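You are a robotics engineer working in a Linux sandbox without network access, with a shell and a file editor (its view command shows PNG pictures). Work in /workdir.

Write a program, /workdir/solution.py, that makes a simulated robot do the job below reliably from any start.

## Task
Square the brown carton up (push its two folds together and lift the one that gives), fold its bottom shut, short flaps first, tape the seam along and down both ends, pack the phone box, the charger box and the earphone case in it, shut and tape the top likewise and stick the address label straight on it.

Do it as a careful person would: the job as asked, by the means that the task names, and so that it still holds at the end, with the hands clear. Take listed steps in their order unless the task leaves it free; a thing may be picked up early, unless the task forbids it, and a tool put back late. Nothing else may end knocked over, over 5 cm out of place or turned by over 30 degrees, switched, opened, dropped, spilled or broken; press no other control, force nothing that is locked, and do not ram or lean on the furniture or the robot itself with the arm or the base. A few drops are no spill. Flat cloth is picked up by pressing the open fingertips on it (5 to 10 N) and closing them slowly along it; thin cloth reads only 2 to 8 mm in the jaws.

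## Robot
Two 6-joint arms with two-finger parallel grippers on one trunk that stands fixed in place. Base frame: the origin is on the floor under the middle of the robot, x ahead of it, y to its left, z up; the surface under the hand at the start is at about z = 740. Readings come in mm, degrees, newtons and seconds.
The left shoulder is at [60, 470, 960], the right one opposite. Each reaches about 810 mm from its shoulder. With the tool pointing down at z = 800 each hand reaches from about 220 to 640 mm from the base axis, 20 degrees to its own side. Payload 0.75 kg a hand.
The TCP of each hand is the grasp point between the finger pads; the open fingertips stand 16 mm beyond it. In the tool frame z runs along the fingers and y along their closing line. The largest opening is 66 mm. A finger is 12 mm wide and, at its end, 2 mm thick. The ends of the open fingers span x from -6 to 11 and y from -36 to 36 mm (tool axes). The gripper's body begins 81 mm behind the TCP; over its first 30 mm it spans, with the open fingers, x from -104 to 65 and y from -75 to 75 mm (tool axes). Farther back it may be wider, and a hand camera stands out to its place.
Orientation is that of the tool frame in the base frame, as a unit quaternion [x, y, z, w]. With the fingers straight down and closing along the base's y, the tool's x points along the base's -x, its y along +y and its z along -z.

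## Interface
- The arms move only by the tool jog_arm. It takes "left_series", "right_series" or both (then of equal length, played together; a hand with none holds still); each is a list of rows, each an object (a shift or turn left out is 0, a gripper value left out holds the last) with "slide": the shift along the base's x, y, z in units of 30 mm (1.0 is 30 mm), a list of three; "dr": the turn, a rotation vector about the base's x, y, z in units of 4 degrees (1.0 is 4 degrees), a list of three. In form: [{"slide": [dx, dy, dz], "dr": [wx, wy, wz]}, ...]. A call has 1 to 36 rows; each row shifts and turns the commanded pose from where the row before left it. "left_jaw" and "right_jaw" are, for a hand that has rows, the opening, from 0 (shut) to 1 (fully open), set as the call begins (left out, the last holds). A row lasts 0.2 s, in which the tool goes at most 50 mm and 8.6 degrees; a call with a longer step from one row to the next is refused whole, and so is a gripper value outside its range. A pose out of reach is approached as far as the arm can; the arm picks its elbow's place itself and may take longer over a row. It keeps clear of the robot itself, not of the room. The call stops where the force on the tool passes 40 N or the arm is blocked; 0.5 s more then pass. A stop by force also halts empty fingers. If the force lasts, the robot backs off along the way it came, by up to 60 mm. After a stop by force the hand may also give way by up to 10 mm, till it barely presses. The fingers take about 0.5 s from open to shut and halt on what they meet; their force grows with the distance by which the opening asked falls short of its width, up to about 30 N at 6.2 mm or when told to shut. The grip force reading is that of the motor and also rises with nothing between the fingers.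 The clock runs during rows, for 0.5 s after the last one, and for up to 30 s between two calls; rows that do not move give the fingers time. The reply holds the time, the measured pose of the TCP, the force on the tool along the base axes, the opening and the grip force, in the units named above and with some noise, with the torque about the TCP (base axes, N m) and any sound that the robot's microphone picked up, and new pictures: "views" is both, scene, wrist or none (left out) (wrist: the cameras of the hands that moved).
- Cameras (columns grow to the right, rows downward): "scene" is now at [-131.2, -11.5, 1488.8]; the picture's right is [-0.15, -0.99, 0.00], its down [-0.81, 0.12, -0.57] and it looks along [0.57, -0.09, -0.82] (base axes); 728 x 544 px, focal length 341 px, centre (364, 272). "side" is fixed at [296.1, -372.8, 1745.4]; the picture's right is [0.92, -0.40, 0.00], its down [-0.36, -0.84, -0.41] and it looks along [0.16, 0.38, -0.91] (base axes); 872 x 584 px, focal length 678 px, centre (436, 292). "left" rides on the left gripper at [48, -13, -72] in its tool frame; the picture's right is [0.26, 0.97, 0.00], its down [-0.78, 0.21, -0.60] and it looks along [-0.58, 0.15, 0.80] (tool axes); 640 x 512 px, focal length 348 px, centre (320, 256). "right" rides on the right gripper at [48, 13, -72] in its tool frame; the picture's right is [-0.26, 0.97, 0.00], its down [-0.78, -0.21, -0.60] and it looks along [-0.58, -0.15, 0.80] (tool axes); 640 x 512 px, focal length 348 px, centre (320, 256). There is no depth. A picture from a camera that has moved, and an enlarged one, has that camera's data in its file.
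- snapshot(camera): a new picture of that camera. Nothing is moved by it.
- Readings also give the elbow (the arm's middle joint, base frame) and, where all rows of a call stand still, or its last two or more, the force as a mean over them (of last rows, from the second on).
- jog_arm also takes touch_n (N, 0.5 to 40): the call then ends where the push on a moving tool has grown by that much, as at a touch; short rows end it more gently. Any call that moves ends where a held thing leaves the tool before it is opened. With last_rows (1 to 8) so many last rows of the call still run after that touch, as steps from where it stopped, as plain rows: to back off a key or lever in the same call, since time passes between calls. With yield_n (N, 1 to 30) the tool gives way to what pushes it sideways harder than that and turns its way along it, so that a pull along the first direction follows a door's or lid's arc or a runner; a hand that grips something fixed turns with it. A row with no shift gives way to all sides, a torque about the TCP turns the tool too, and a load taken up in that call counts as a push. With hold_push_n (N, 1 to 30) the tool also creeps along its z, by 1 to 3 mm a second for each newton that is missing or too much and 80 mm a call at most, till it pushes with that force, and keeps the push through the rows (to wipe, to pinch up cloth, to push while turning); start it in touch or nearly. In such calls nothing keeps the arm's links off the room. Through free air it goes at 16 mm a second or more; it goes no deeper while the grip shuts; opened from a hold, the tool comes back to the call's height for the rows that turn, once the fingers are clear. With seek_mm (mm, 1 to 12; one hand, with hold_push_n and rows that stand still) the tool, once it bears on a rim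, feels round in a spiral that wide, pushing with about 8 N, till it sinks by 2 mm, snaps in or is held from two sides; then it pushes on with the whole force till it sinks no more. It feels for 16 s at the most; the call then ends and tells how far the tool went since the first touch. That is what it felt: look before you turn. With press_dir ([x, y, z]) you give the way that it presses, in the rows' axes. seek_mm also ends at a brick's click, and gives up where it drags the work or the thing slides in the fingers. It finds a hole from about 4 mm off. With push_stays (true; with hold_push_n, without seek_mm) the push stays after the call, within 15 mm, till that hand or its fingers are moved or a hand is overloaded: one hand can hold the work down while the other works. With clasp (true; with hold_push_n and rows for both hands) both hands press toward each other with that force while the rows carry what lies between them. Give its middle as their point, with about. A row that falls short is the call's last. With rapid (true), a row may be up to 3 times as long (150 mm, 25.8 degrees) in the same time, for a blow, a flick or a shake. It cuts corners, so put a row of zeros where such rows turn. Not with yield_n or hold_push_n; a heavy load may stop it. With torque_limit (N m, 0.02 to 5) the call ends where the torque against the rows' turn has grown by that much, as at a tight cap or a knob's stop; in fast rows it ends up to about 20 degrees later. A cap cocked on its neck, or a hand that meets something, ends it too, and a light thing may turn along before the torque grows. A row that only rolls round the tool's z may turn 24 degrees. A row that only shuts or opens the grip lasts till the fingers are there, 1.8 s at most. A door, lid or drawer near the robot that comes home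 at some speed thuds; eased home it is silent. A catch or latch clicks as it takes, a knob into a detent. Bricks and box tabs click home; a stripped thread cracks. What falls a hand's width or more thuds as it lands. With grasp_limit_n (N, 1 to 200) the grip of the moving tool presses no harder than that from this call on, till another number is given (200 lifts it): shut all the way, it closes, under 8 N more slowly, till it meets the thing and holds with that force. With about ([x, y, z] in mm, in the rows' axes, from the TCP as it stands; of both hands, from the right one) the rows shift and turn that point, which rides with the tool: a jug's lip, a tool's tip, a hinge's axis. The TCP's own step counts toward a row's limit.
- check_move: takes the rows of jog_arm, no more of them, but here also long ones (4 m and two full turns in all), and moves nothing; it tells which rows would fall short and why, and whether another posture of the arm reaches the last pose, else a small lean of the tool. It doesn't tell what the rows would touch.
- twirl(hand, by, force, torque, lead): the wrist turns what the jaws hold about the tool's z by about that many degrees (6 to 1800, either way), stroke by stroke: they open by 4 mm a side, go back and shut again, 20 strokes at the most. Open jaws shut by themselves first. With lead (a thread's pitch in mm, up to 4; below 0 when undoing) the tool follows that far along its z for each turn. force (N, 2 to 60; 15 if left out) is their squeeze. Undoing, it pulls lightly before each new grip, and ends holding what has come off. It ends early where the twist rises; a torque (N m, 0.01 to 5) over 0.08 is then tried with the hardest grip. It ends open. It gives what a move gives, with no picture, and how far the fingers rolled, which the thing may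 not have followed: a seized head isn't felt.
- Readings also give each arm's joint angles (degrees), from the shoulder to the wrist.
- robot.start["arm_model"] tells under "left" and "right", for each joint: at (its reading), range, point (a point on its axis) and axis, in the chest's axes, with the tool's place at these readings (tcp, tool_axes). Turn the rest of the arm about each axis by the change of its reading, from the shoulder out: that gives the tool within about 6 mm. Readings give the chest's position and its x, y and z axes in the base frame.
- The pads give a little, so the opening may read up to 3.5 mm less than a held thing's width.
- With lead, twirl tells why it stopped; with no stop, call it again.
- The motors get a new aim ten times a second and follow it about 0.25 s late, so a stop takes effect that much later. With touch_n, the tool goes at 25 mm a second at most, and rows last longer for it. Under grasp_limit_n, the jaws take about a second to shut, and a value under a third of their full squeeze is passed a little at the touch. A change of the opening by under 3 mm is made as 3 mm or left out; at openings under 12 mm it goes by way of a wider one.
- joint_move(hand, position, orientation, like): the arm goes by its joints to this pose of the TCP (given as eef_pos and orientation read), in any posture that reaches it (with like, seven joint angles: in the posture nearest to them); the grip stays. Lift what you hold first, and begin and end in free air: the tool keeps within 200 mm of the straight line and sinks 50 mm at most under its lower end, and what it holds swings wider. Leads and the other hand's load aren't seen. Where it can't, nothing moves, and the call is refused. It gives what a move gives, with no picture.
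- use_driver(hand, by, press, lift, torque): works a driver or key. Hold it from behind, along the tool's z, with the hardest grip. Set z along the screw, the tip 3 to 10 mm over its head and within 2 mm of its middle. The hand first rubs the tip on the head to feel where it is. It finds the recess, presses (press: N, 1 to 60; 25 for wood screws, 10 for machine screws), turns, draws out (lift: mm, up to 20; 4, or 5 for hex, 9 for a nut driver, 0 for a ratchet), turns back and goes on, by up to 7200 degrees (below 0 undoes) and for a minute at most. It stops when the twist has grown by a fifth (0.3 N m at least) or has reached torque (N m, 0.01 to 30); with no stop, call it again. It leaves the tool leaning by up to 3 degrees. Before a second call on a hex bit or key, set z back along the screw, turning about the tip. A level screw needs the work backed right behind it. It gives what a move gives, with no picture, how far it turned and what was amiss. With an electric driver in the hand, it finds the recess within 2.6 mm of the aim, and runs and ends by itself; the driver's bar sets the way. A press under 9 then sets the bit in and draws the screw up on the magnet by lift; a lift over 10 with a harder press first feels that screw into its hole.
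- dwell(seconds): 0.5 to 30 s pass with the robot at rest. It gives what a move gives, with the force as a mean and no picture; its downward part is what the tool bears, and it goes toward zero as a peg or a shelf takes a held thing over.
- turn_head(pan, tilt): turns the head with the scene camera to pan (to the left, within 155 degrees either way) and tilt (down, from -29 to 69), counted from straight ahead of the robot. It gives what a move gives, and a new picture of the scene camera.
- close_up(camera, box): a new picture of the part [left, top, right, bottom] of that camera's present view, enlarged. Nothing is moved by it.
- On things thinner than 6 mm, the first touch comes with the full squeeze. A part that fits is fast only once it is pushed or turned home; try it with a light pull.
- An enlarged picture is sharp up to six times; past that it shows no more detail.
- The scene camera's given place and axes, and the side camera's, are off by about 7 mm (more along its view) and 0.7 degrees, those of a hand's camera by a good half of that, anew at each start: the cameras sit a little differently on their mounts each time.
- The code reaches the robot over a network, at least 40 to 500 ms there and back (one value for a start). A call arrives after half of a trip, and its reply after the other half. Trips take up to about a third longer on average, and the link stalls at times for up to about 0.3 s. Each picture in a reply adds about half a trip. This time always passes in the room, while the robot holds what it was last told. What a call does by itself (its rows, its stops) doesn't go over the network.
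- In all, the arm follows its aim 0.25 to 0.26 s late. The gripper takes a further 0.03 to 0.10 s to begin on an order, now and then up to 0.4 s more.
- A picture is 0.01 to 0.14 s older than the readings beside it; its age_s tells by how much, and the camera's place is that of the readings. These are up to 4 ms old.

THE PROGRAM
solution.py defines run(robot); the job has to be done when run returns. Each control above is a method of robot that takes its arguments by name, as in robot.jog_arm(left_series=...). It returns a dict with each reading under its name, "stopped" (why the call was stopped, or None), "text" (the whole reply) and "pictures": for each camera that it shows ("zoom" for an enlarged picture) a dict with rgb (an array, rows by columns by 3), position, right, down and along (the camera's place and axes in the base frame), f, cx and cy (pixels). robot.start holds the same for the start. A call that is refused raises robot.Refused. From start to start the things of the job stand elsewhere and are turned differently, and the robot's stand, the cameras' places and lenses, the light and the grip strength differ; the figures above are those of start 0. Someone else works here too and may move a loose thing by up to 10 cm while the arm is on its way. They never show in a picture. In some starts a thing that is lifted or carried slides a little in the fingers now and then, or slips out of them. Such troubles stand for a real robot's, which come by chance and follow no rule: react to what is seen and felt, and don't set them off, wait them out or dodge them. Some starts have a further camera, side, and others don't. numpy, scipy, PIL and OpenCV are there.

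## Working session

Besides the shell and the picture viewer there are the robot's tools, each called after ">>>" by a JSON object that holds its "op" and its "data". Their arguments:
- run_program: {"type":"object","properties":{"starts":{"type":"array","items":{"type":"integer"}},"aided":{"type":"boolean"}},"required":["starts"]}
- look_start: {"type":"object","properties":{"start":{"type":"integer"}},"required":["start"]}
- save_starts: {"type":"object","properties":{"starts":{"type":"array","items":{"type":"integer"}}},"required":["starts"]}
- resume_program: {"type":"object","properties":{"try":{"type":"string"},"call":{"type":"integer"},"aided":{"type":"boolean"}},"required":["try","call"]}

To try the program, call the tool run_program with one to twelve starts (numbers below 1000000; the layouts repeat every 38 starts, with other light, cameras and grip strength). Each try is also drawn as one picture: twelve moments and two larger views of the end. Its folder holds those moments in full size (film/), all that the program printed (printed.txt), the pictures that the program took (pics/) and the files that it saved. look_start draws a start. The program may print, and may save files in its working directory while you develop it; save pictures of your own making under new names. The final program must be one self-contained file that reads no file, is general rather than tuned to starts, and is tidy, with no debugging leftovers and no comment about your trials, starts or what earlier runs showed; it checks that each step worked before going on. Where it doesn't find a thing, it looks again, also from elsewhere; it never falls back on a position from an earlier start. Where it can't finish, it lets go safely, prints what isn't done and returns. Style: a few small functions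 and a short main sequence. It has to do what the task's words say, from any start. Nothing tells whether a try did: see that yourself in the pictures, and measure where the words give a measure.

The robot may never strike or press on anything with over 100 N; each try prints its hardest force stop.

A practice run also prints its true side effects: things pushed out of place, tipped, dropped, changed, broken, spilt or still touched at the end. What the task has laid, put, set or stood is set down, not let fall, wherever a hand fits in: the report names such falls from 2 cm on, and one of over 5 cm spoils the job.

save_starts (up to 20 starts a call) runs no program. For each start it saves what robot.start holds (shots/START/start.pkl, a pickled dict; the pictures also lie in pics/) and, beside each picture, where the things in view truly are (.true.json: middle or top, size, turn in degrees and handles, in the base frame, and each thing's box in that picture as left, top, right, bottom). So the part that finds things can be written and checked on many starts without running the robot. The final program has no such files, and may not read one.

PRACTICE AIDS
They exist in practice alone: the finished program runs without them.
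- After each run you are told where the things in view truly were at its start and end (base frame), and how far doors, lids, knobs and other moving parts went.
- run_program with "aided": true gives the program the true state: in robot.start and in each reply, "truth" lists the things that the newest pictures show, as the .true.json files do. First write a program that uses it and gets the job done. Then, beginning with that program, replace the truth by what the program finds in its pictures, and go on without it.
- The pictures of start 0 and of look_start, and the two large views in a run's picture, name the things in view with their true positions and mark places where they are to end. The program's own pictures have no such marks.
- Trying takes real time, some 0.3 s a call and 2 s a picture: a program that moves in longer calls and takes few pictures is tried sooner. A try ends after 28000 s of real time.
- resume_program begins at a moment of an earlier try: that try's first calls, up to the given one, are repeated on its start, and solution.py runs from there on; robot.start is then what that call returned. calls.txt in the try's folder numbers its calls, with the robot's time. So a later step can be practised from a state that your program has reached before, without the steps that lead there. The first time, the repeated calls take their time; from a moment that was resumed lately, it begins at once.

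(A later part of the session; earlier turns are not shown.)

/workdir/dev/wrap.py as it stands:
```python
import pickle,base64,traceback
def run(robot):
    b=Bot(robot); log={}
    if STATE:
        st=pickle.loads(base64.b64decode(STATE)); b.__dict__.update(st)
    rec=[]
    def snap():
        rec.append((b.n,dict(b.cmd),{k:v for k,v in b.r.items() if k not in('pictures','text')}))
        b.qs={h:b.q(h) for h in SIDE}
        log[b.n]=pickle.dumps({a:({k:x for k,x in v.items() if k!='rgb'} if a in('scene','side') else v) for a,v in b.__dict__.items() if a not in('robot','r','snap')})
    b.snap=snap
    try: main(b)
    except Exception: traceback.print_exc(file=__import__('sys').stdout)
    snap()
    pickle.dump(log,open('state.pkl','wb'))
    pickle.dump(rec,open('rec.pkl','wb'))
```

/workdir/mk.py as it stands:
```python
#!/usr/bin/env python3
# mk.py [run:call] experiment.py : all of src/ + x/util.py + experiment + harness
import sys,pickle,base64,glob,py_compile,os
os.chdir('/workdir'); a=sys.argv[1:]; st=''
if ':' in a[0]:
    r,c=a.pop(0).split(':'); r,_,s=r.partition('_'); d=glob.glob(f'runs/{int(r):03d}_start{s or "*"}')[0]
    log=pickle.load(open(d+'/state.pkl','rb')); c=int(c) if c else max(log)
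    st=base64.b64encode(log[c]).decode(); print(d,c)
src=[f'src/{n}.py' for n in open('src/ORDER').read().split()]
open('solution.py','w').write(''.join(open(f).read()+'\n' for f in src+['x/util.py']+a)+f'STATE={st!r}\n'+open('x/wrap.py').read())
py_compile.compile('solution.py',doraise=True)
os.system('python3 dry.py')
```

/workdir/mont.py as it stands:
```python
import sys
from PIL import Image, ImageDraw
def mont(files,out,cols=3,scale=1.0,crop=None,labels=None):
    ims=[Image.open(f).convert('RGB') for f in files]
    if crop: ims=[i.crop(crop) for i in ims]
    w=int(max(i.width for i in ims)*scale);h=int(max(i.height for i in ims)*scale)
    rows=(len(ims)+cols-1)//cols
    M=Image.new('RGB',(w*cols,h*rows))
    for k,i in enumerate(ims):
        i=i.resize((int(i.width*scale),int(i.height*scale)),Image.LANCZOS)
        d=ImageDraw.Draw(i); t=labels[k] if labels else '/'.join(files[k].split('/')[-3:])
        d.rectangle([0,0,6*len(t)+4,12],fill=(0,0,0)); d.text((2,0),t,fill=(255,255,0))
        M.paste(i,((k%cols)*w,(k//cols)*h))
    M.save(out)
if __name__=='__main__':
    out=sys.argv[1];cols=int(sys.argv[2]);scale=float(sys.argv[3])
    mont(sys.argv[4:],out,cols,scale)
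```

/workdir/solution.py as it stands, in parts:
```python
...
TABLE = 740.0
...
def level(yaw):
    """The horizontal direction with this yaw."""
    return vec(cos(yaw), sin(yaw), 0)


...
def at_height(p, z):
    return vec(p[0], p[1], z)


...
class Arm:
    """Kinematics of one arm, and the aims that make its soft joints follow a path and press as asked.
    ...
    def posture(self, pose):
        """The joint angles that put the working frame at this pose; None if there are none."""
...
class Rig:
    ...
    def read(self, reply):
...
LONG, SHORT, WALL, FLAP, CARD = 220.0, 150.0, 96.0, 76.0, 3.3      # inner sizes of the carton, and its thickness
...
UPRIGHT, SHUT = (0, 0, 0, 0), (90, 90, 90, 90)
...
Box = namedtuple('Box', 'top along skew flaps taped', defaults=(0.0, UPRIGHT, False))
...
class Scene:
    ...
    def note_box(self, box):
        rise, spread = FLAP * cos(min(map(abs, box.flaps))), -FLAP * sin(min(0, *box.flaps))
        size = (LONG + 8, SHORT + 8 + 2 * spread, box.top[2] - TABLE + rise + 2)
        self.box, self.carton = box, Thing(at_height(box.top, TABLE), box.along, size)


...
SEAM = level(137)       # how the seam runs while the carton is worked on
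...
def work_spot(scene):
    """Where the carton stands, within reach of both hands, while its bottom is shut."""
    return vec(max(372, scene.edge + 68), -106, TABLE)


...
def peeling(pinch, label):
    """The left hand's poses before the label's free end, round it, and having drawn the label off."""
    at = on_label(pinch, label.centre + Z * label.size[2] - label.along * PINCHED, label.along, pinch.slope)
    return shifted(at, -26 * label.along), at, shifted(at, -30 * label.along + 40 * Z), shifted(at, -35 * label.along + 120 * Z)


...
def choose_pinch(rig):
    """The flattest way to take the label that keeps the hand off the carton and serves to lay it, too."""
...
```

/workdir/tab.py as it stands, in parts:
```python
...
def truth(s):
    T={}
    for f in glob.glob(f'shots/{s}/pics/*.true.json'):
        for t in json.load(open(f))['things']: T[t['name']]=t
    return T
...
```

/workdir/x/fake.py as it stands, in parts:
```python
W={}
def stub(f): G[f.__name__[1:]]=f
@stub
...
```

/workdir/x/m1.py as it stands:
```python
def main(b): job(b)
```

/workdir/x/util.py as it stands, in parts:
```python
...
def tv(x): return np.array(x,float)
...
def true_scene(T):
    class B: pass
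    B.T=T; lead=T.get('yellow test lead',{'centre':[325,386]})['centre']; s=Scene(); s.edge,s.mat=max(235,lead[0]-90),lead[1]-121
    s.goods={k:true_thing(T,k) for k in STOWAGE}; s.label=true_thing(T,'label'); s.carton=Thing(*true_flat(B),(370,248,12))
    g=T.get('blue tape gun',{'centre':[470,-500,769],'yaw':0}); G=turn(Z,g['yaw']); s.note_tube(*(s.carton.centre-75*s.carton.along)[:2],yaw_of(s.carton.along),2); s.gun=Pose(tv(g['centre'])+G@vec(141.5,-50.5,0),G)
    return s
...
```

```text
truly, at the end (base frame, mm): brown carton middle [311.0, -158.0, 790.0], turned 137.0 degrees; phone box middle [411.0, -86.0, 764.0], turned -44.0 degrees; charger box middle [346.0, -137.0, 763.0], turned 47.0 degrees; earphone case middle [386.0, -85.0, 793.0], turned -132.0 degrees; address label middle [338.0, -115.0, 840.0], turned -133.0 degrees; yellow banana plug middle [303.0, 533.0, 746.0], turned 0.0 degrees; yellow banana plug middle [347.0, 533.0, 746.0], turned 0.0 degrees; white usb plug middle [408.0, 531.0, 744.0], turned 0.0 degrees; yellow test lead middle [325.0, 386.0, 743.0]; white usb plug middle [452.0, 531.0, 744.0], turned 0.0 degrees; white test lead middle [430.0, 389.0, 742.0]; blue tape gun middle [490.0, -474.0, 769.0], turned 29.0 degrees
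truly, parts that move: brown carton left bottom flap turns from 90 (shut) to 0 (open) degrees: 0 at the start, 0 to 150.3 on the way, 89.7 at the end; brown carton front bottom flap turns from 90 (shut) to 0 (open) degrees: 0 at the start, -7 to 90.4 on the way, 90 at the end; brown carton back bottom flap turns from 90 (shut) to 0 (open) degrees: 0 at the start, -28.4 to 90.5 on the way, 90 at the end; brown carton left wall turns from 90 (shut) to 0 (open) degrees: 2 at the start, 2 to 134.6 on the way, 87.5 at the end; brown carton back wall turns from 90 (shut) to 0 (open) degrees: 178 at the start, 45.4 to 178 on the way, 92.5 at the end; brown carton left top flap turns from 90 (shut) to 0 (open) degrees: 0 at the start, -0.1 to 132.9 on the way, 90 at the end; brown carton front top flap turns from 90 (shut) to 0 (open) degrees: 0 at the start, -61.2 to 90.4 on the way, 90.3 at the end; brown carton back top flap turns from 90 (shut) to 0 (open) degrees: 0 at the start, -59 to 90.4 on the way, 90.2 at the end
The carton is packed, taped and labelled.

start 160: the program ran to its end; ended at 2337 s after 780 calls; force stops 0; side effects: none; picture: runs/150_start160/film.png
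truly, at the start (base frame, mm): brown carton middle [512.0, -218.0, 742.0], turned -83.0 degrees; phone box middle [405.0, -26.0, 757.0], turned -9.0 degrees; brown carton inside top [470.0, -223.0, 818.0], turned -83.0 degrees; charger box middle [395.0, 119.0, 757.0], turned 35.0 degrees; earphone case middle [499.0, 131.0, 752.0], turned 18.0 degrees; address label middle [558.0, 1.0, 815.0], turned -78.0 degrees; brown carton back bottom flap middle [443.0, -377.0, 751.0], turned to 0.0 degrees (shut 90.0, open 0.0); brown carton back wall middle [529.0, -367.0, 751.0], turned to 178.0 degrees (shut 90.0, open 0.0); brown carton back top flap middle [615.0, -357.0, 751.0], turned to 0.0 degrees (shut 90.0, open 0.0); brown carton front bottom flap middle [426.0, -228.0, 742.0], turned to 0.0 degrees (shut 90.0, open 0.0); brown carton left bottom flap middle [426.0, -193.0, 748.0], turned to 0.0 degrees (shut 90.0, open 0.0); brown carton left wall middle [507.0, -183.0, 748.0], turned to 2.0 degrees (shut 90.0, open 0.0); blue tape gun middle [489.0, -585.0, 769.0], turned -5.0 degrees; brown carton front top flap middle [597.0, -208.0, 742.0], turned to 0.0 degrees (shut 90.0, open 0.0); brown carton left top flap middle [589.0, -173.0, 748.0], turned to 0.0 degrees (shut 90.0, open 0.0); yellow test lead middle [375.0, 286.0, 743.0]
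truly, at the end (base frame, mm): brown carton middle [372.0, -154.0, 790.0], turned 152.0 degrees; phone box middle [448.0, -60.0, 764.0], turned -31.0 degrees; brown carton inside top [407.0, -86.0, 748.0], turned 152.0 degrees; charger box middle [401.0, -126.0, 763.0], turned -118.0 degrees; earphone case middle [430.0, -63.0, 793.0], turned -117.0 degrees; address label middle [558.0, 1.0, 815.0], turned -78.0 degrees; yellow banana plug middle [353.0, 433.0, 746.0], turned 0.0 degrees; yellow banana plug middle [397.0, 433.0, 746.0], turned 0.0 degrees; blue tape gun middle [489.0, -581.0, 769.0], turned -4.0 degrees; white usb plug middle [458.0, 431.0, 744.0], turned 0.0 degrees; brown carton front top flap middle [363.0, -170.0, 871.0], turned to -29.1 degrees (shut 90.0, open 0.0); white usb plug middle [502.0, 431.0, 744.0], turned 0.0 degrees; yellow test lead middle [375.0, 286.0, 743.0]
truly, parts that move: brown carton back bottom flap turns from 90 (shut) to 0 (open) degrees: 0 at the start, -30.7 to 90.4 on the way, 90 at the end; brown carton back wall turns from 90 (shut) to 0 (open) degrees: 178 at the start, 45 to 178 on the way, 92.1 at the end; brown carton back top flap turns from 90 (shut) to 0 (open) degrees: 0 at the start, -58.9 to 3.3 on the way, -30.1 at the end; brown carton front bottom flap turns from 90 (shut) to 0 (open) degrees: 0 at the start, -0.1 to 90.4 on the way, 90 at the end; brown carton left bottom flap turns from 90 (shut) to 0 (open) degrees: 0 at the start, -0.7 to 150.9 on the way, 89.7 at the end; brown carton left wall turns from 90 (shut) to 0 (open) degrees: 2 at the start, 2 to 135 on the way, 87.9 at the end; brown carton front top flap turns from 90 (shut) to 0 (open) degrees: 0 at the start, -60.1 to 2.2 on the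 way, -29.1 at the end; brown carton left top flap turns from 90 (shut) to 0 (open) degrees: 0 at the start, -0.5 to 111.4 on the way, 66.6 at the end
Trouble: the short flaps do not stay down
Trouble: the short flaps do not stay down
Trouble: the short flaps do not stay down
Trouble: the short flaps do not stay down
Not done: shut and tape its top, stick the label on

start 165: the program ran to its end; ended at 1372 s after 642 calls; force stops 0; side effects: none; picture: runs/150_start165/film.png
truly, at the start (base frame, mm): brown carton middle [396.0, -171.0, 742.0], turned -106.0 degrees; phone box middle [314.0, 111.0, 757.0], turned 102.0 degrees; brown carton inside top [356.0, -160.0, 818.0], turned -106.0 degrees; charger box middle [349.0, 233.0, 757.0], turned 100.0 degrees; earphone case middle [421.0, 101.0, 752.0], turned -113.0 degrees; address label middle [561.0, 189.0, 815.0], turned -114.0 degrees; brown carton left wall middle [406.0, -137.0, 748.0], turned to 2.0 degrees (shut 90.0, open 0.0); brown carton back wall middle [356.0, -316.0, 751.0], turned to 178.0 degrees (shut 90.0, open 0.0); brown carton front top flap middle [479.0, -194.0, 742.0], turned to 0.0 degrees (shut 90.0, open 0.0); brown carton left top flap middle [485.0, -159.0, 748.0], turned to 0.0 degrees (shut 90.0, open 0.0); brown carton front bottom flap middle [313.0, -148.0, 742.0], turned to 0.0 degrees (shut 90.0, open 0.0); brown carton left bottom flap middle [326.0, -115.0, 748.0], turned to 0.0 degrees (shut 90.0, open 0.0); brown carton back top flap middle [439.0, -339.0, 751.0], turned to 0.0 degrees (shut 90.0, open 0.0); brown carton back bottom flap middle [273.0, -292.0, 751.0], turned to 0.0 degrees (shut 90.0, open 0.0); blue tape gun middle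 [519.0, -501.0, 769.0], turned 17.0 degrees; carton leaflet middle [742.0, -141.0, 873.0], turned -94.0 degrees
truly, at the end (base frame, mm): brown carton middle [319.0, -149.0, 790.0], turned 135.0 degrees; phone box middle [418.0, -81.0, 764.0], turned -45.0 degrees; brown carton inside top [373.0, -95.0, 748.0], turned 135.0 degrees; charger box middle [356.0, -133.0, 763.0], turned 44.0 degrees; earphone case middle [399.0, -77.0, 793.0], turned -43.0 degrees; address label middle [348.0, -109.0, 840.0], turned -135.0 degrees; yellow banana plug middle [303.0, 533.0, 746.0], turned 0.0 degrees; yellow banana plug middle [347.0, 533.0, 746.0], turned 0.0 degrees; white usb plug middle [408.0, 531.0, 744.0], turned 0.0 degrees; yellow test lead middle [325.0, 386.0, 743.0]; white usb plug middle [452.0, 531.0, 744.0], turned 0.0 degrees; white test lead middle [430.0, 389.0, 742.0]; blue tape gun middle [524.0, -504.0, 769.0], turned 18.0 degrees
truly, parts that move: brown carton left wall turns from 90 (shut) to 0 (open) degrees: 2 at the start, 2 to 134.1 on the way, 87.4 at the end; brown carton back wall turns from 90 (shut) to 0 (open) degrees: 178 at the start, 45.9 to 178 on the way, 92.6 at the end; brown carton front top flap turns from 90 (shut) to 0 (open) degrees: 0 at the start, -62.3 to 90.4 on the way, 90.3 at the end; brown carton left top flap turns from 90 (shut) to 0 (open) degrees: 0 at the start, 0 to 132.9 on the way, 90 at the end; brown carton front bottom flap turns from 90 (shut) to 0 (open) degrees: 0 at the start, -6.9 to 90.4 on the way, 90 at the end; brown carton left bottom flap turns from 90 (shut) to 0 (open) degrees: 0 at the start, -0.6 to 150.8 on the way, 89.7 at the end; brown carton back top flap turns from 90 (shut) to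 0 (open) degrees: 0 at the start, -61.3 to 90.5 on the way, 90.3 at the end; brown carton back bottom flap turns from 90 (shut) to 0 (open) degrees: 0 at the start, -19.8 to 90.5 on the way, 90 at the end
The carton is packed, taped and labelled.

start 169: the program ran to its end; ended at 1531 s after 640 calls; force stops 0; side effects: none; picture: runs/150_start169/film.png
truly, at the start (base frame, mm): brown carton middle [367.0, -184.0, 742.0], turned -97.0 degrees; phone box middle [331.0, 80.0, 757.0], turned -64.0 degrees; brown carton inside top [325.0, -179.0, 818.0], turned -97.0 degrees; charger box middle [450.0, 104.0, 757.0], turned -49.0 degrees; earphone case middle [599.0, 138.0, 752.0], turned 57.0 degrees; address label middle [556.0, 2.0, 815.0], turned -100.0 degrees; brown carton left wall middle [371.0, -149.0, 748.0], turned to 2.0 degrees (shut 90.0, open 0.0); brown carton left top flap middle [453.0, -159.0, 748.0], turned to 0.0 degrees (shut 90.0, open 0.0); brown carton front top flap middle [452.0, -195.0, 742.0], turned to 0.0 degrees (shut 90.0, open 0.0); brown carton left bottom flap middle [289.0, -139.0, 748.0], turned to 0.0 degrees (shut 90.0, open 0.0); brown carton front bottom flap middle [281.0, -173.0, 742.0], turned to 0.0 degrees (shut 90.0, open 0.0); brown carton back wall middle [348.0, -333.0, 751.0], turned to 178.0 degrees (shut 90.0, open 0.0); brown carton back top flap middle [434.0, -343.0, 751.0], turned to 0.0 degrees (shut 90.0, open 0.0); brown carton back bottom flap middle [262.0, -322.0, 751.0], turned to 0.0 degrees (shut 90.0, open 0.0); yellow test lead middle [325.0, 286.0, 743.0]; label feeder middle [582.0, -2.0, 777.0], turned -100.0 degrees
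truly, at the end (base frame, mm): brown carton middle [315.0, -161.0, 790.0], turned 138.0 degrees; phone box middle [413.0, -91.0, 764.0], turned 134.0 degrees; brown carton inside top [366.0, -104.0, 748.0], turned 138.0 degrees; charger box middle [352.0, -142.0, 763.0], turned 47.0 degrees; earphone case middle [386.0, -83.0, 793.0], turned 47.0 degrees; address label middle [341.0, -122.0, 840.0], turned -131.0 degrees; yellow banana plug middle [303.0, 433.0, 746.0], turned 0.0 degrees; yellow banana plug middle [347.0, 433.0, 746.0], turned 0.0 degrees; white usb plug middle [408.0, 431.0, 744.0], turned 0.0 degrees; white usb plug middle [452.0, 431.0, 744.0], turned 0.0 degrees; yellow test lead middle [325.0, 286.0, 743.0]; blue tape gun middle [507.0, -613.0, 769.0], turned -3.0 degrees; white test lead middle [430.0, 289.0, 742.0]; bench meter middle [600.0, 550.0, 790.0], turned -90.0 degrees
truly, parts that move: brown carton left wall turns from 90 (shut) to 0 (open) degrees: 2 at the start, 2 to 135 on the way, 87.4 at the end; brown carton left top flap turns from 90 (shut) to 0 (open) degrees: 0 at the start, -1.1 to 133 on the way, 89.9 at the end; brown carton front top flap turns from 90 (shut) to 0 (open) degrees: 0 at the start, -60.8 to 90.4 on the way, 90.2 at the end; brown carton left bottom flap turns from 90 (shut) to 0 (open) degrees: 0 at the start, -1.1 to 150.3 on the way, 89.7 at the end; brown carton front bottom flap turns from 90 (shut) to 0 (open) degrees: 0 at the start, -5.9 to 90.4 on the way, 90 at the end; brown carton back wall turns from 90 (shut) to 0 (open) degrees: 178 at the start, 45 to 178 on the way, 92.6 at the end; brown carton back top flap turns from 90 (shut) to 0 (open) degrees: 0 at the start, -57.7 to 90.4 on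 the way, 90.2 at the end; brown carton back bottom flap turns from 90 (shut) to 0 (open) degrees: 0 at the start, -29.3 to 90.5 on the way, 90 at the end
The carton is packed, taped and labelled.

start 186: the program ran to its end; ended at 1975 s after 745 calls; force stops 0; side effects: none; picture: runs/150_start186/film.png
truly, at the start (base frame, mm): brown carton middle [430.0, -195.0, 742.0], turned -90.0 degrees; phone box middle [320.0, 30.0, 757.0], turned -88.0 degrees; brown carton inside top [388.0, -195.0, 818.0], turned -90.0 degrees; charger box middle [433.0, 0.0, 757.0], turned -85.0 degrees; earphone case middle [607.0, -78.0, 752.0], turned 124.0 degrees; address label middle [585.0, 30.0, 815.0], turned -90.0 degrees; brown carton back wall middle [430.0, -345.0, 751.0], turned to 178.0 degrees (shut 90.0, open 0.0); brown carton back top flap middle [516.0, -345.0, 751.0], turned to 0.0 degrees (shut 90.0, open 0.0); brown carton back bottom flap middle [344.0, -345.0, 751.0], turned to 0.0 degrees (shut 90.0, open 0.0); brown carton front top flap middle [516.0, -195.0, 742.0], turned to 0.0 degrees (shut 90.0, open 0.0); brown carton left wall middle [430.0, -160.0, 748.0], turned to 2.0 degrees (shut 90.0, open 0.0); brown carton left top flap middle [512.0, -160.0, 748.0], turned to 0.0 degrees (shut 90.0, open 0.0); brown carton front bottom flap middle [344.0, -195.0, 742.0], turned to 0.0 degrees (shut 90.0, open 0.0); brown carton left bottom flap middle [348.0, -160.0, 748.0], turned to 0.0 degrees (shut 90.0, open 0.0); yellow test lead middle [325.0, 286.0, 743.0]; white test lead middle [430.0, 289.0, 742.0]
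truly, at the end (base frame, mm): brown carton middle [315.0, -164.0, 790.0], turned 137.0 degrees; phone box middle [414.0, -96.0, 764.0], turned 132.0 degrees; brown carton inside top [368.0, -108.0, 748.0], turned 137.0 degrees; charger box middle [351.0, -144.0, 763.0], turned -134.0 degrees; earphone case middle [388.0, -85.0, 793.0], turned 129.0 degrees; address label middle [343.0, -121.0, 840.0], turned -132.0 degrees; yellow banana plug middle [303.0, 433.0, 746.0], turned 0.0 degrees; yellow banana plug middle [347.0, 433.0, 746.0], turned 0.0 degrees; white usb plug middle [408.0, 431.0, 744.0], turned 0.0 degrees; white usb plug middle [452.0, 431.0, 744.0], turned 0.0 degrees; blue tape gun middle [480.0, -596.0, 769.0], turned 7.0 degrees; yellow test lead middle [325.0, 286.0, 743.0]; bench meter middle [600.0, 550.0, 790.0], turned -90.0 degrees; white test lead middle [430.0, 289.0, 742.0]
truly, parts that move: brown carton back wall turns from 90 (shut) to 0 (open) degrees: 178 at the start, 45 to 178 on the way, 92.5 at the end; brown carton back top flap turns from 90 (shut) to 0 (open) degrees: 0 at the start, -59.6 to 90.5 on the way, 90.2 at the end; brown carton back bottom flap turns from 90 (shut) to 0 (open) degrees: 0 at the start, -19.7 to 90.5 on the way, 90 at the end; brown carton front top flap turns from 90 (shut) to 0 (open) degrees: 0 at the start, -61.3 to 90.4 on the way, 90.3 at the end; brown carton left wall turns from 90 (shut) to 0 (open) degrees: 2 at the start, 2 to 135 on the way, 87.5 at the end; brown carton left top flap turns from 90 (shut) to 0 (open) degrees: 0 at the start, -3.3 to 133 on the way, 90 at the end; brown carton front bottom flap turns from 90 (shut) to 0 (open) degrees: 0 at the start, -5.1 to 90.4 on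 the way, 90 at the end; brown carton left bottom flap turns from 90 (shut) to 0 (open) degrees: 0 at the start, -0.6 to 150.3 on the way, 89.7 at the end
The carton is packed, taped and labelled.

start 171: the program ran to its end; ended at 1336 s after 566 calls; force stops 0; side effects: none; picture: runs/150_start171/film.png
truly, at the start (base frame, mm): brown carton middle [470.0, -66.0, 742.0], turned -89.0 degrees; phone box middle [420.0, 130.0, 757.0], turned -88.0 degrees; brown carton inside top [428.0, -67.0, 818.0], turned -89.0 degrees; charger box middle [480.0, 246.0, 757.0], turned 89.0 degrees; earphone case middle [592.0, 250.0, 752.0], turned 88.0 degrees; address label middle [685.0, 130.0, 815.0], turned -90.0 degrees; brown carton front bottom flap middle [383.0, -68.0, 742.0], turned to 0.0 degrees (shut 90.0, open 0.0); brown carton left bottom flap middle [387.0, -33.0, 748.0], turned to 0.0 degrees (shut 90.0, open 0.0); brown carton back bottom flap middle [387.0, -218.0, 751.0], turned to 0.0 degrees (shut 90.0, open 0.0); brown carton left wall middle [469.0, -31.0, 748.0], turned to 2.0 degrees (shut 90.0, open 0.0); brown carton back wall middle [473.0, -216.0, 751.0], turned to 178.0 degrees (shut 90.0, open 0.0); yellow test lead middle [425.0, 386.0, 743.0]; white test lead middle [530.0, 389.0, 742.0]; brown carton left top flap middle [551.0, -29.0, 748.0], turned to 0.0 degrees (shut 90.0, open 0.0); brown carton front top flap middle [556.0, -64.0, 742.0], turned to 0.0 degrees (shut 90.0, open 0.0); brown carton back top flap middle [559.0, -214.0, 751.0], turned to 0.0 degrees (shut 90.0, open 0.0)
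truly, at the end (base frame, mm): brown carton middle [352.0, -153.0, 790.0], turned 138.0 degrees; phone box middle [448.0, -82.0, 764.0], turned -45.0 degrees; charger box middle [388.0, -132.0, 763.0], turned 48.0 degrees; earphone case middle [424.0, -70.0, 793.0], turned 52.0 degrees; address label middle [685.0, 130.0, 815.0], turned -90.0 degrees; yellow banana plug middle [403.0, 533.0, 746.0], turned 0.0 degrees; yellow banana plug middle [447.0, 533.0, 746.0], turned 0.0 degrees; yellow test lead middle [425.0, 386.0, 743.0]; white usb plug middle [508.0, 531.0, 744.0], turned 0.0 degrees; white usb plug middle [552.0, 531.0, 744.0], turned 0.0 degrees; blue tape gun middle [574.0, -496.0, 769.0], turned 7.0 degrees; white test lead middle [530.0, 389.0, 742.0]
truly, parts that move: brown carton front bottom flap turns from 90 (shut) to 0 (open) degrees: 0 at the start, -1.9 to 90.4 on the way, 90 at the end; brown carton left bottom flap turns from 90 (shut) to 0 (open) degrees: 0 at the start, 0 to 150.5 on the way, 89.7 at the end; brown carton back bottom flap turns from 90 (shut) to 0 (open) degrees: 0 at the start, -20.8 to 90.5 on the way, 90 at the end; brown carton left wall turns from 90 (shut) to 0 (open) degrees: 2 at the start, 2 to 135 on the way, 87.6 at the end; brown carton back wall turns from 90 (shut) to 0 (open) degrees: 178 at the start, 45 to 178 on the way, 92.4 at the end; brown carton left top flap turns from 90 (shut) to 0 (open) degrees: 0 at the start, -1.9 to 133 on the way, 91 at the end; brown carton front top flap turns from 90 (shut) to 0 (open) degrees: 0 at the start, -60.8 to 90.4 on the way, 90.3 at the end; brown carton back top flap turns from 90 (shut) to 0 (open) degrees: 0 at the start, -59.6 to 90.5 on the way, 90.4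 at the end
Trouble: the label is out of reach
Trouble: the label is out of reach
Trouble: the label is out of reach
Trouble: the label is out of reach
Not done: stick the label on
```

```bash
cd /workdir; ls runs/150_start160 runs/150_start160/film; ls runs/150_start160/pics | grep -c png; grep -n "" runs/150_start160/calls.txt | sed -n '1,3p'; ls runs/150_start160/pics | grep png | tr '\n' ' '
```

```text
runs/150_start160:
calls.txt
film
film.png
pics
printed.txt
solution.py

runs/150_start160/film:
00_0s.png
01_58s.png
02_123s.png
03_182s.png
04_292s.png
05_508s.png
06_817s.png
07_1064s.png
08_1311s.png
09_1538s.png
10_1912s.png
11_2337s.png
105
1:1 4.3 s jog_arm
2:2 7.0 s jog_arm
3:3 9.7 s jog_arm
000_left.png 000_right.png 000_scene.png 000_side.png 005_scene.png 006_zoom.png 007_zoom.png 008_zoom.png 012_left.png 015_left.png 017_left.png 020_left.png 022_left.png 025_left.png 027_left.png 030_left.png 032_left.png 035_left.png 040_right.png 042_right.png 045_right.png 047_right.png 050_right.png 052_right.png 055_right.png 057_right.png 060_right.png 062_right.png 067_scene.png 068_zoom.png 069_zoom.png 070_zoom.png 072_zoom.png 073_zoom.png 074_zoom.png 078_left.png 083_left.png 087_left.png 093_left.png 115_zoom.png 118_left.png 123_left.png 144_zoom.png 146_left.png 152_left.png 172_zoom.png 180_zoom.png 191_zoom.png 222_zoom.png 240_zoom.png 253_zoom.png 265_zoom.png 283_zoom.png 300_zoom.png 309_zoom.png 322_zoom.png 332_zoom.png 343_zoom.png 346_right.png 359_zoom.png 360_left.png 406_zoom.png 407_zoom.png 408_zoom.png 411_left.png 414_right.png 428_zoom.png 442_zoom.png 467_zoom.png 469_left.png 475_left.png 485_zoom.png 495_zoom.png 496_zoom.png 498_left.png 503_left.png 513_zoom.png 523_zoom.png 524_zoom.png 526_left.png 531_left.png 539_zoom.png 549_zoom.png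 550_zoom.png 562_zoom.png 575_zoom.png 591_zoom.png 607_zoom.png 623_zoom.png 640_zoom.png 643_zoom.png 658_zoom.png 674_zoom.png 691_zoom.png 707_zoom.png 711_zoom.png 727_zoom.png 742_zoom.png 759_zoom.png 775_zoom.png 779_zoom.png 794_zoom.png 808_zoom.png 825_zoom.png 840_zoom.png 
```

View /workdir/runs/150_start160/film.png

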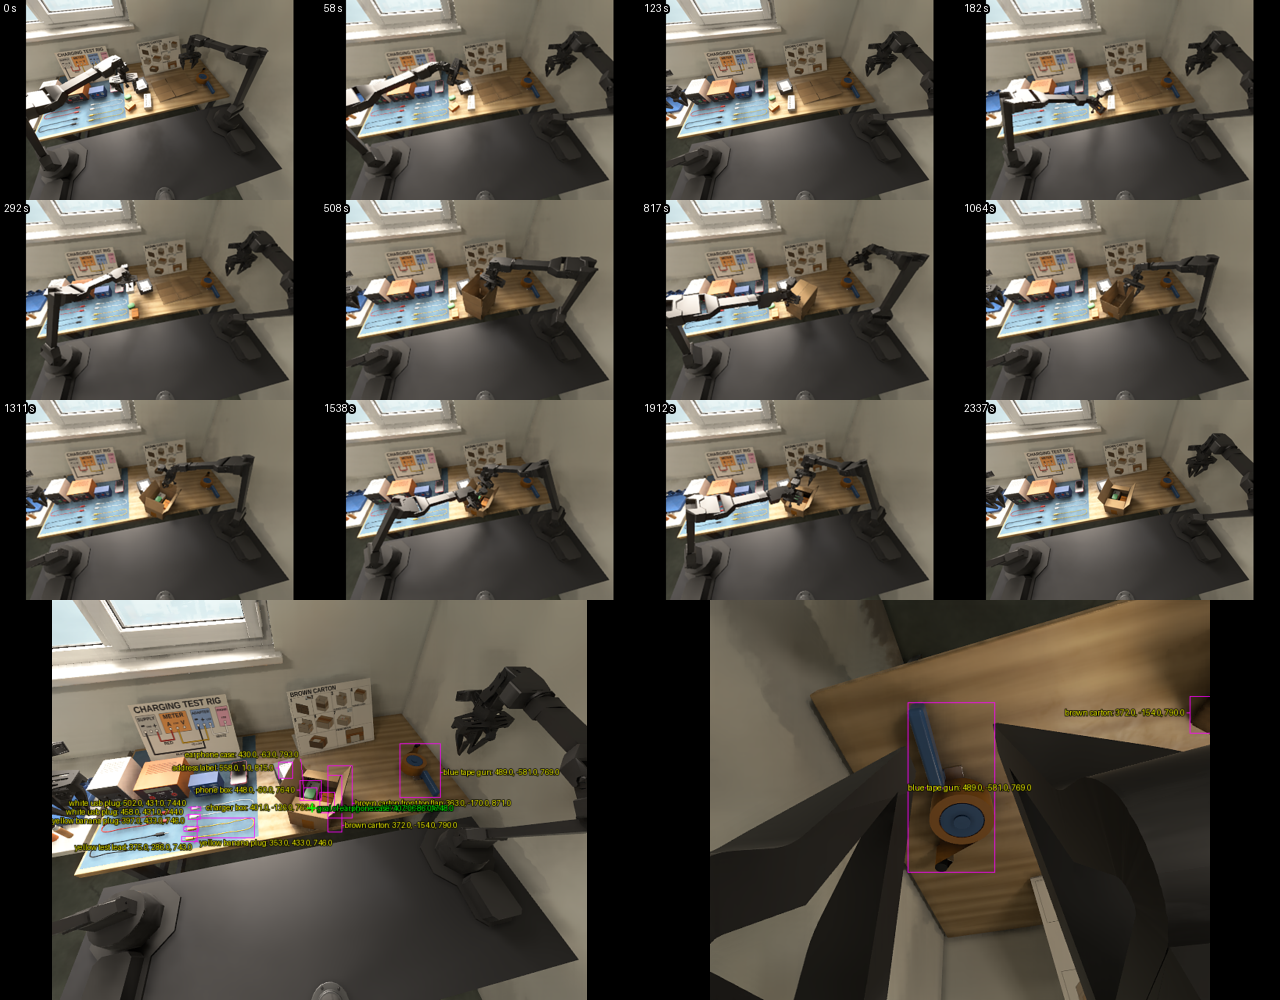

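```bash
cd /workdir && P=runs/150_start160/pics; python3 mont.py tmp/a.png 4 0.5 $P/{513,523,539,549,550,562,575,591,607,623,640,840}_zoom.png; python3 -c "
from PIL import Image; print(Image.open('tmp/a.png').size)"
```

```text
(1456, 816)
```

View /workdir/tmp/a.png

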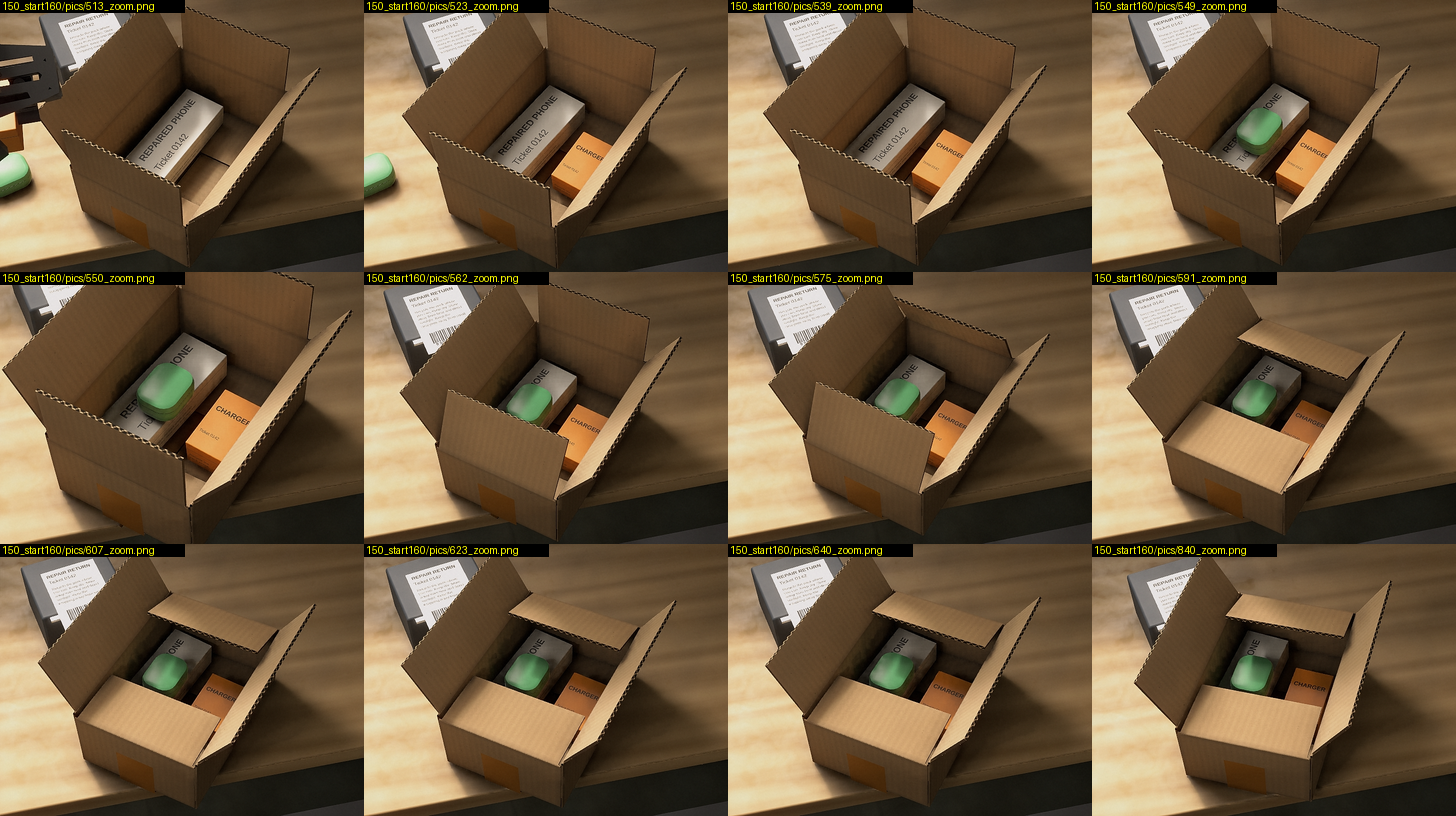

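```bash
cd /workdir && ./mk.py x/m1.py >/dev/null; cat > tmp/lab2.py <<'EOF'
import sys,pickle,os
os.chdir('/workdir'); sys.path.insert(0,'.'); from tab import truth
G={'__name__':'sol','DRY':True}; exec(compile(open('solution.py').read(),'solution.py','exec'),G); globals().update({k:v for k,v in G.items() if k[0]!='_'})
class R: pass
for n in range(38):
    T={k.replace('brown carton ',''):v for k,v in truth(n).items()}
    if 'back wall' not in T: c=T['brown carton']; T['back wall']={'axis':level(c['yaw']-90),'centre':tv(c['centre'])+150*level(c['yaw'])}
    s=true_scene(T); r=R(); r.scene=s; r.left=h=Arm('left'); o=[]; L=s.label
    for d in ((0,0,0,0),(10,-8,0,0),(20,-15,0,0),(10,-8,15,15),(-12,-10,20,20),(0,0,-15,-15)):
        s.label=L._replace(centre=L.centre+(*d[:2],0))
        s.note_box(Box(at_height(work_spot(s)+(*d[2:],0),TABLE+CARD/2+WALL),SEAM,0,SHUT))
        try:
            p=choose_pinch(r); o.append(f'{tuple(p)} {min(h.posture(q)[2] for q in peeling(p,s.label)):.0f}')
        except Trouble: o.append('none')
    if 'none' in o or n in (8,17,19,34): print(n,L.centre[:2].round(),*o,sep=' | ')
EOF
python3 tmp/lab2.py; P=runs/150_start173/pics; ls $P | grep png | tail -48 | tr '\n' ' '; ls runs/150_start171/pics | grep png | tail -16 | tr '\n' ' '
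```

```text
8 | [558.   1.] | (1, -60, 45) 90 | (1, -60, 45) 86 | (-1, -60, 45) 83 | (1, -60, 45) 86 | none | (-1, -40, 30) 88
17 | [556.   3.] | (1, -10, 30) 86 | (1, -10, 30) 82 | (1, -10, 30) 78 | (-1, -50, 20) 89 | (1, -60, 20) 89 | (1, -10, 30) 86
19 | [685. 130.] | (1, 0, 20) 75 | (1, 0, 20) 71 | (1, 0, 20) 66 | (1, 0, 20) 71 | (1, 0, 20) 76 | (1, 0, 20) 75
34 | [585.  30.] | (-1, -30, 20) 93 | (-1, -10, 25) 76 | (-1, -30, 20) 86 | (-1, -30, 25) 89 | (1, -30, 30) 92 | (-1, -10, 20) 81
474_zoom.png 476_left.png 481_left.png 489_zoom.png 499_zoom.png 500_zoom.png 502_right.png 506_right.png 517_zoom.png 525_zoom.png 526_zoom.png 539_zoom.png 551_zoom.png 568_zoom.png 583_zoom.png 598_zoom.png 616_zoom.png 626_zoom.png 636_zoom.png 646_zoom.png 648_right.png 661_zoom.png 663_right.png 678_zoom.png 679_left.png 726_zoom.png 738_zoom.png 739_zoom.png 740_zoom.png 742_left.png 745_right.png 748_zoom.png 750_left.png 823_zoom.png 824_zoom.png 826_right.png 829_left.png 834_zoom.png 835_zoom.png 837_left.png 849_zoom.png 850_zoom.png 851_zoom.png 853_left.png 868_zoom.png 869_zoom.png 870_zoom.png 872_left.png 529_zoom.png 532_right.png 545_zoom.png 546_left.png 592_zoom.png 593_zoom.png 594_zoom.png 597_left.png 600_right.png 602_zoom.png 606_zoom.png 607_zoom.png 611_zoom.png 612_zoom.png 616_zoom.png 617_zoom.png 
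```

```bash
cd /workdir && P=runs/150_start171/pics; Q=runs/150_start173/pics; python3 mont.py tmp/a.png 4 0.5 $P/{594,602,606,607}_zoom.png $Q/823_zoom.png $Q/824_zoom.png $Q/826_right.png $Q/829_left.png $Q/834_zoom.png $Q/835_zoom.png $Q/837_left.png $Q/849_zoom.png $Q/850_zoom.png $Q/851_zoom.png $Q/853_left.png $Q/872_left.png; tail -60 runs/150_start173/calls.txt | tr '\n' ';' | sed 's/ s jog_arm//g'
```

```text
769 1948.7;770 1949.1 s snapshot;771 1953.8;772 1985.5;773 1987.1;774 1987.5 s close_up;775 1993.0 s close_up;776 2000.7;777 2001.0 s snapshot;778 2004.3;779 2005.3;780 2006.8;781 2008.6;782 2010.7;783 2012.5;784 2014.9;785 2016.5;786 2022.0;787 2024.7;788 2027.3;789 2027.6 s close_up;790 2032.9 s close_up;791 2035.3 s close_up;792 2042.5;793 2042.9 s snapshot;794 2045.8;795 2046.9;796 2047.9;797 2048.9;798 2050.4;799 2051.7;800 2053.5;801 2056.0;802 2057.7;803 2060.1;804 2061.8;805 2066.9;806 2069.7;807 2072.4;808 2072.7 s close_up;809 2079.1 s close_up;810 2082.0 s close_up;811 2089.6;812 2089.8 s snapshot;813 2093.2;814 2094.2;815 2095.2;816 2096.3;817 2097.7;818 2098.8;819 2099.8;820 2100.8;821 2102.6;822 2104.9;823 2106.4;824 2109.1;825 2110.8;826 2116.6;827 2119.2;828 2121.9;
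```

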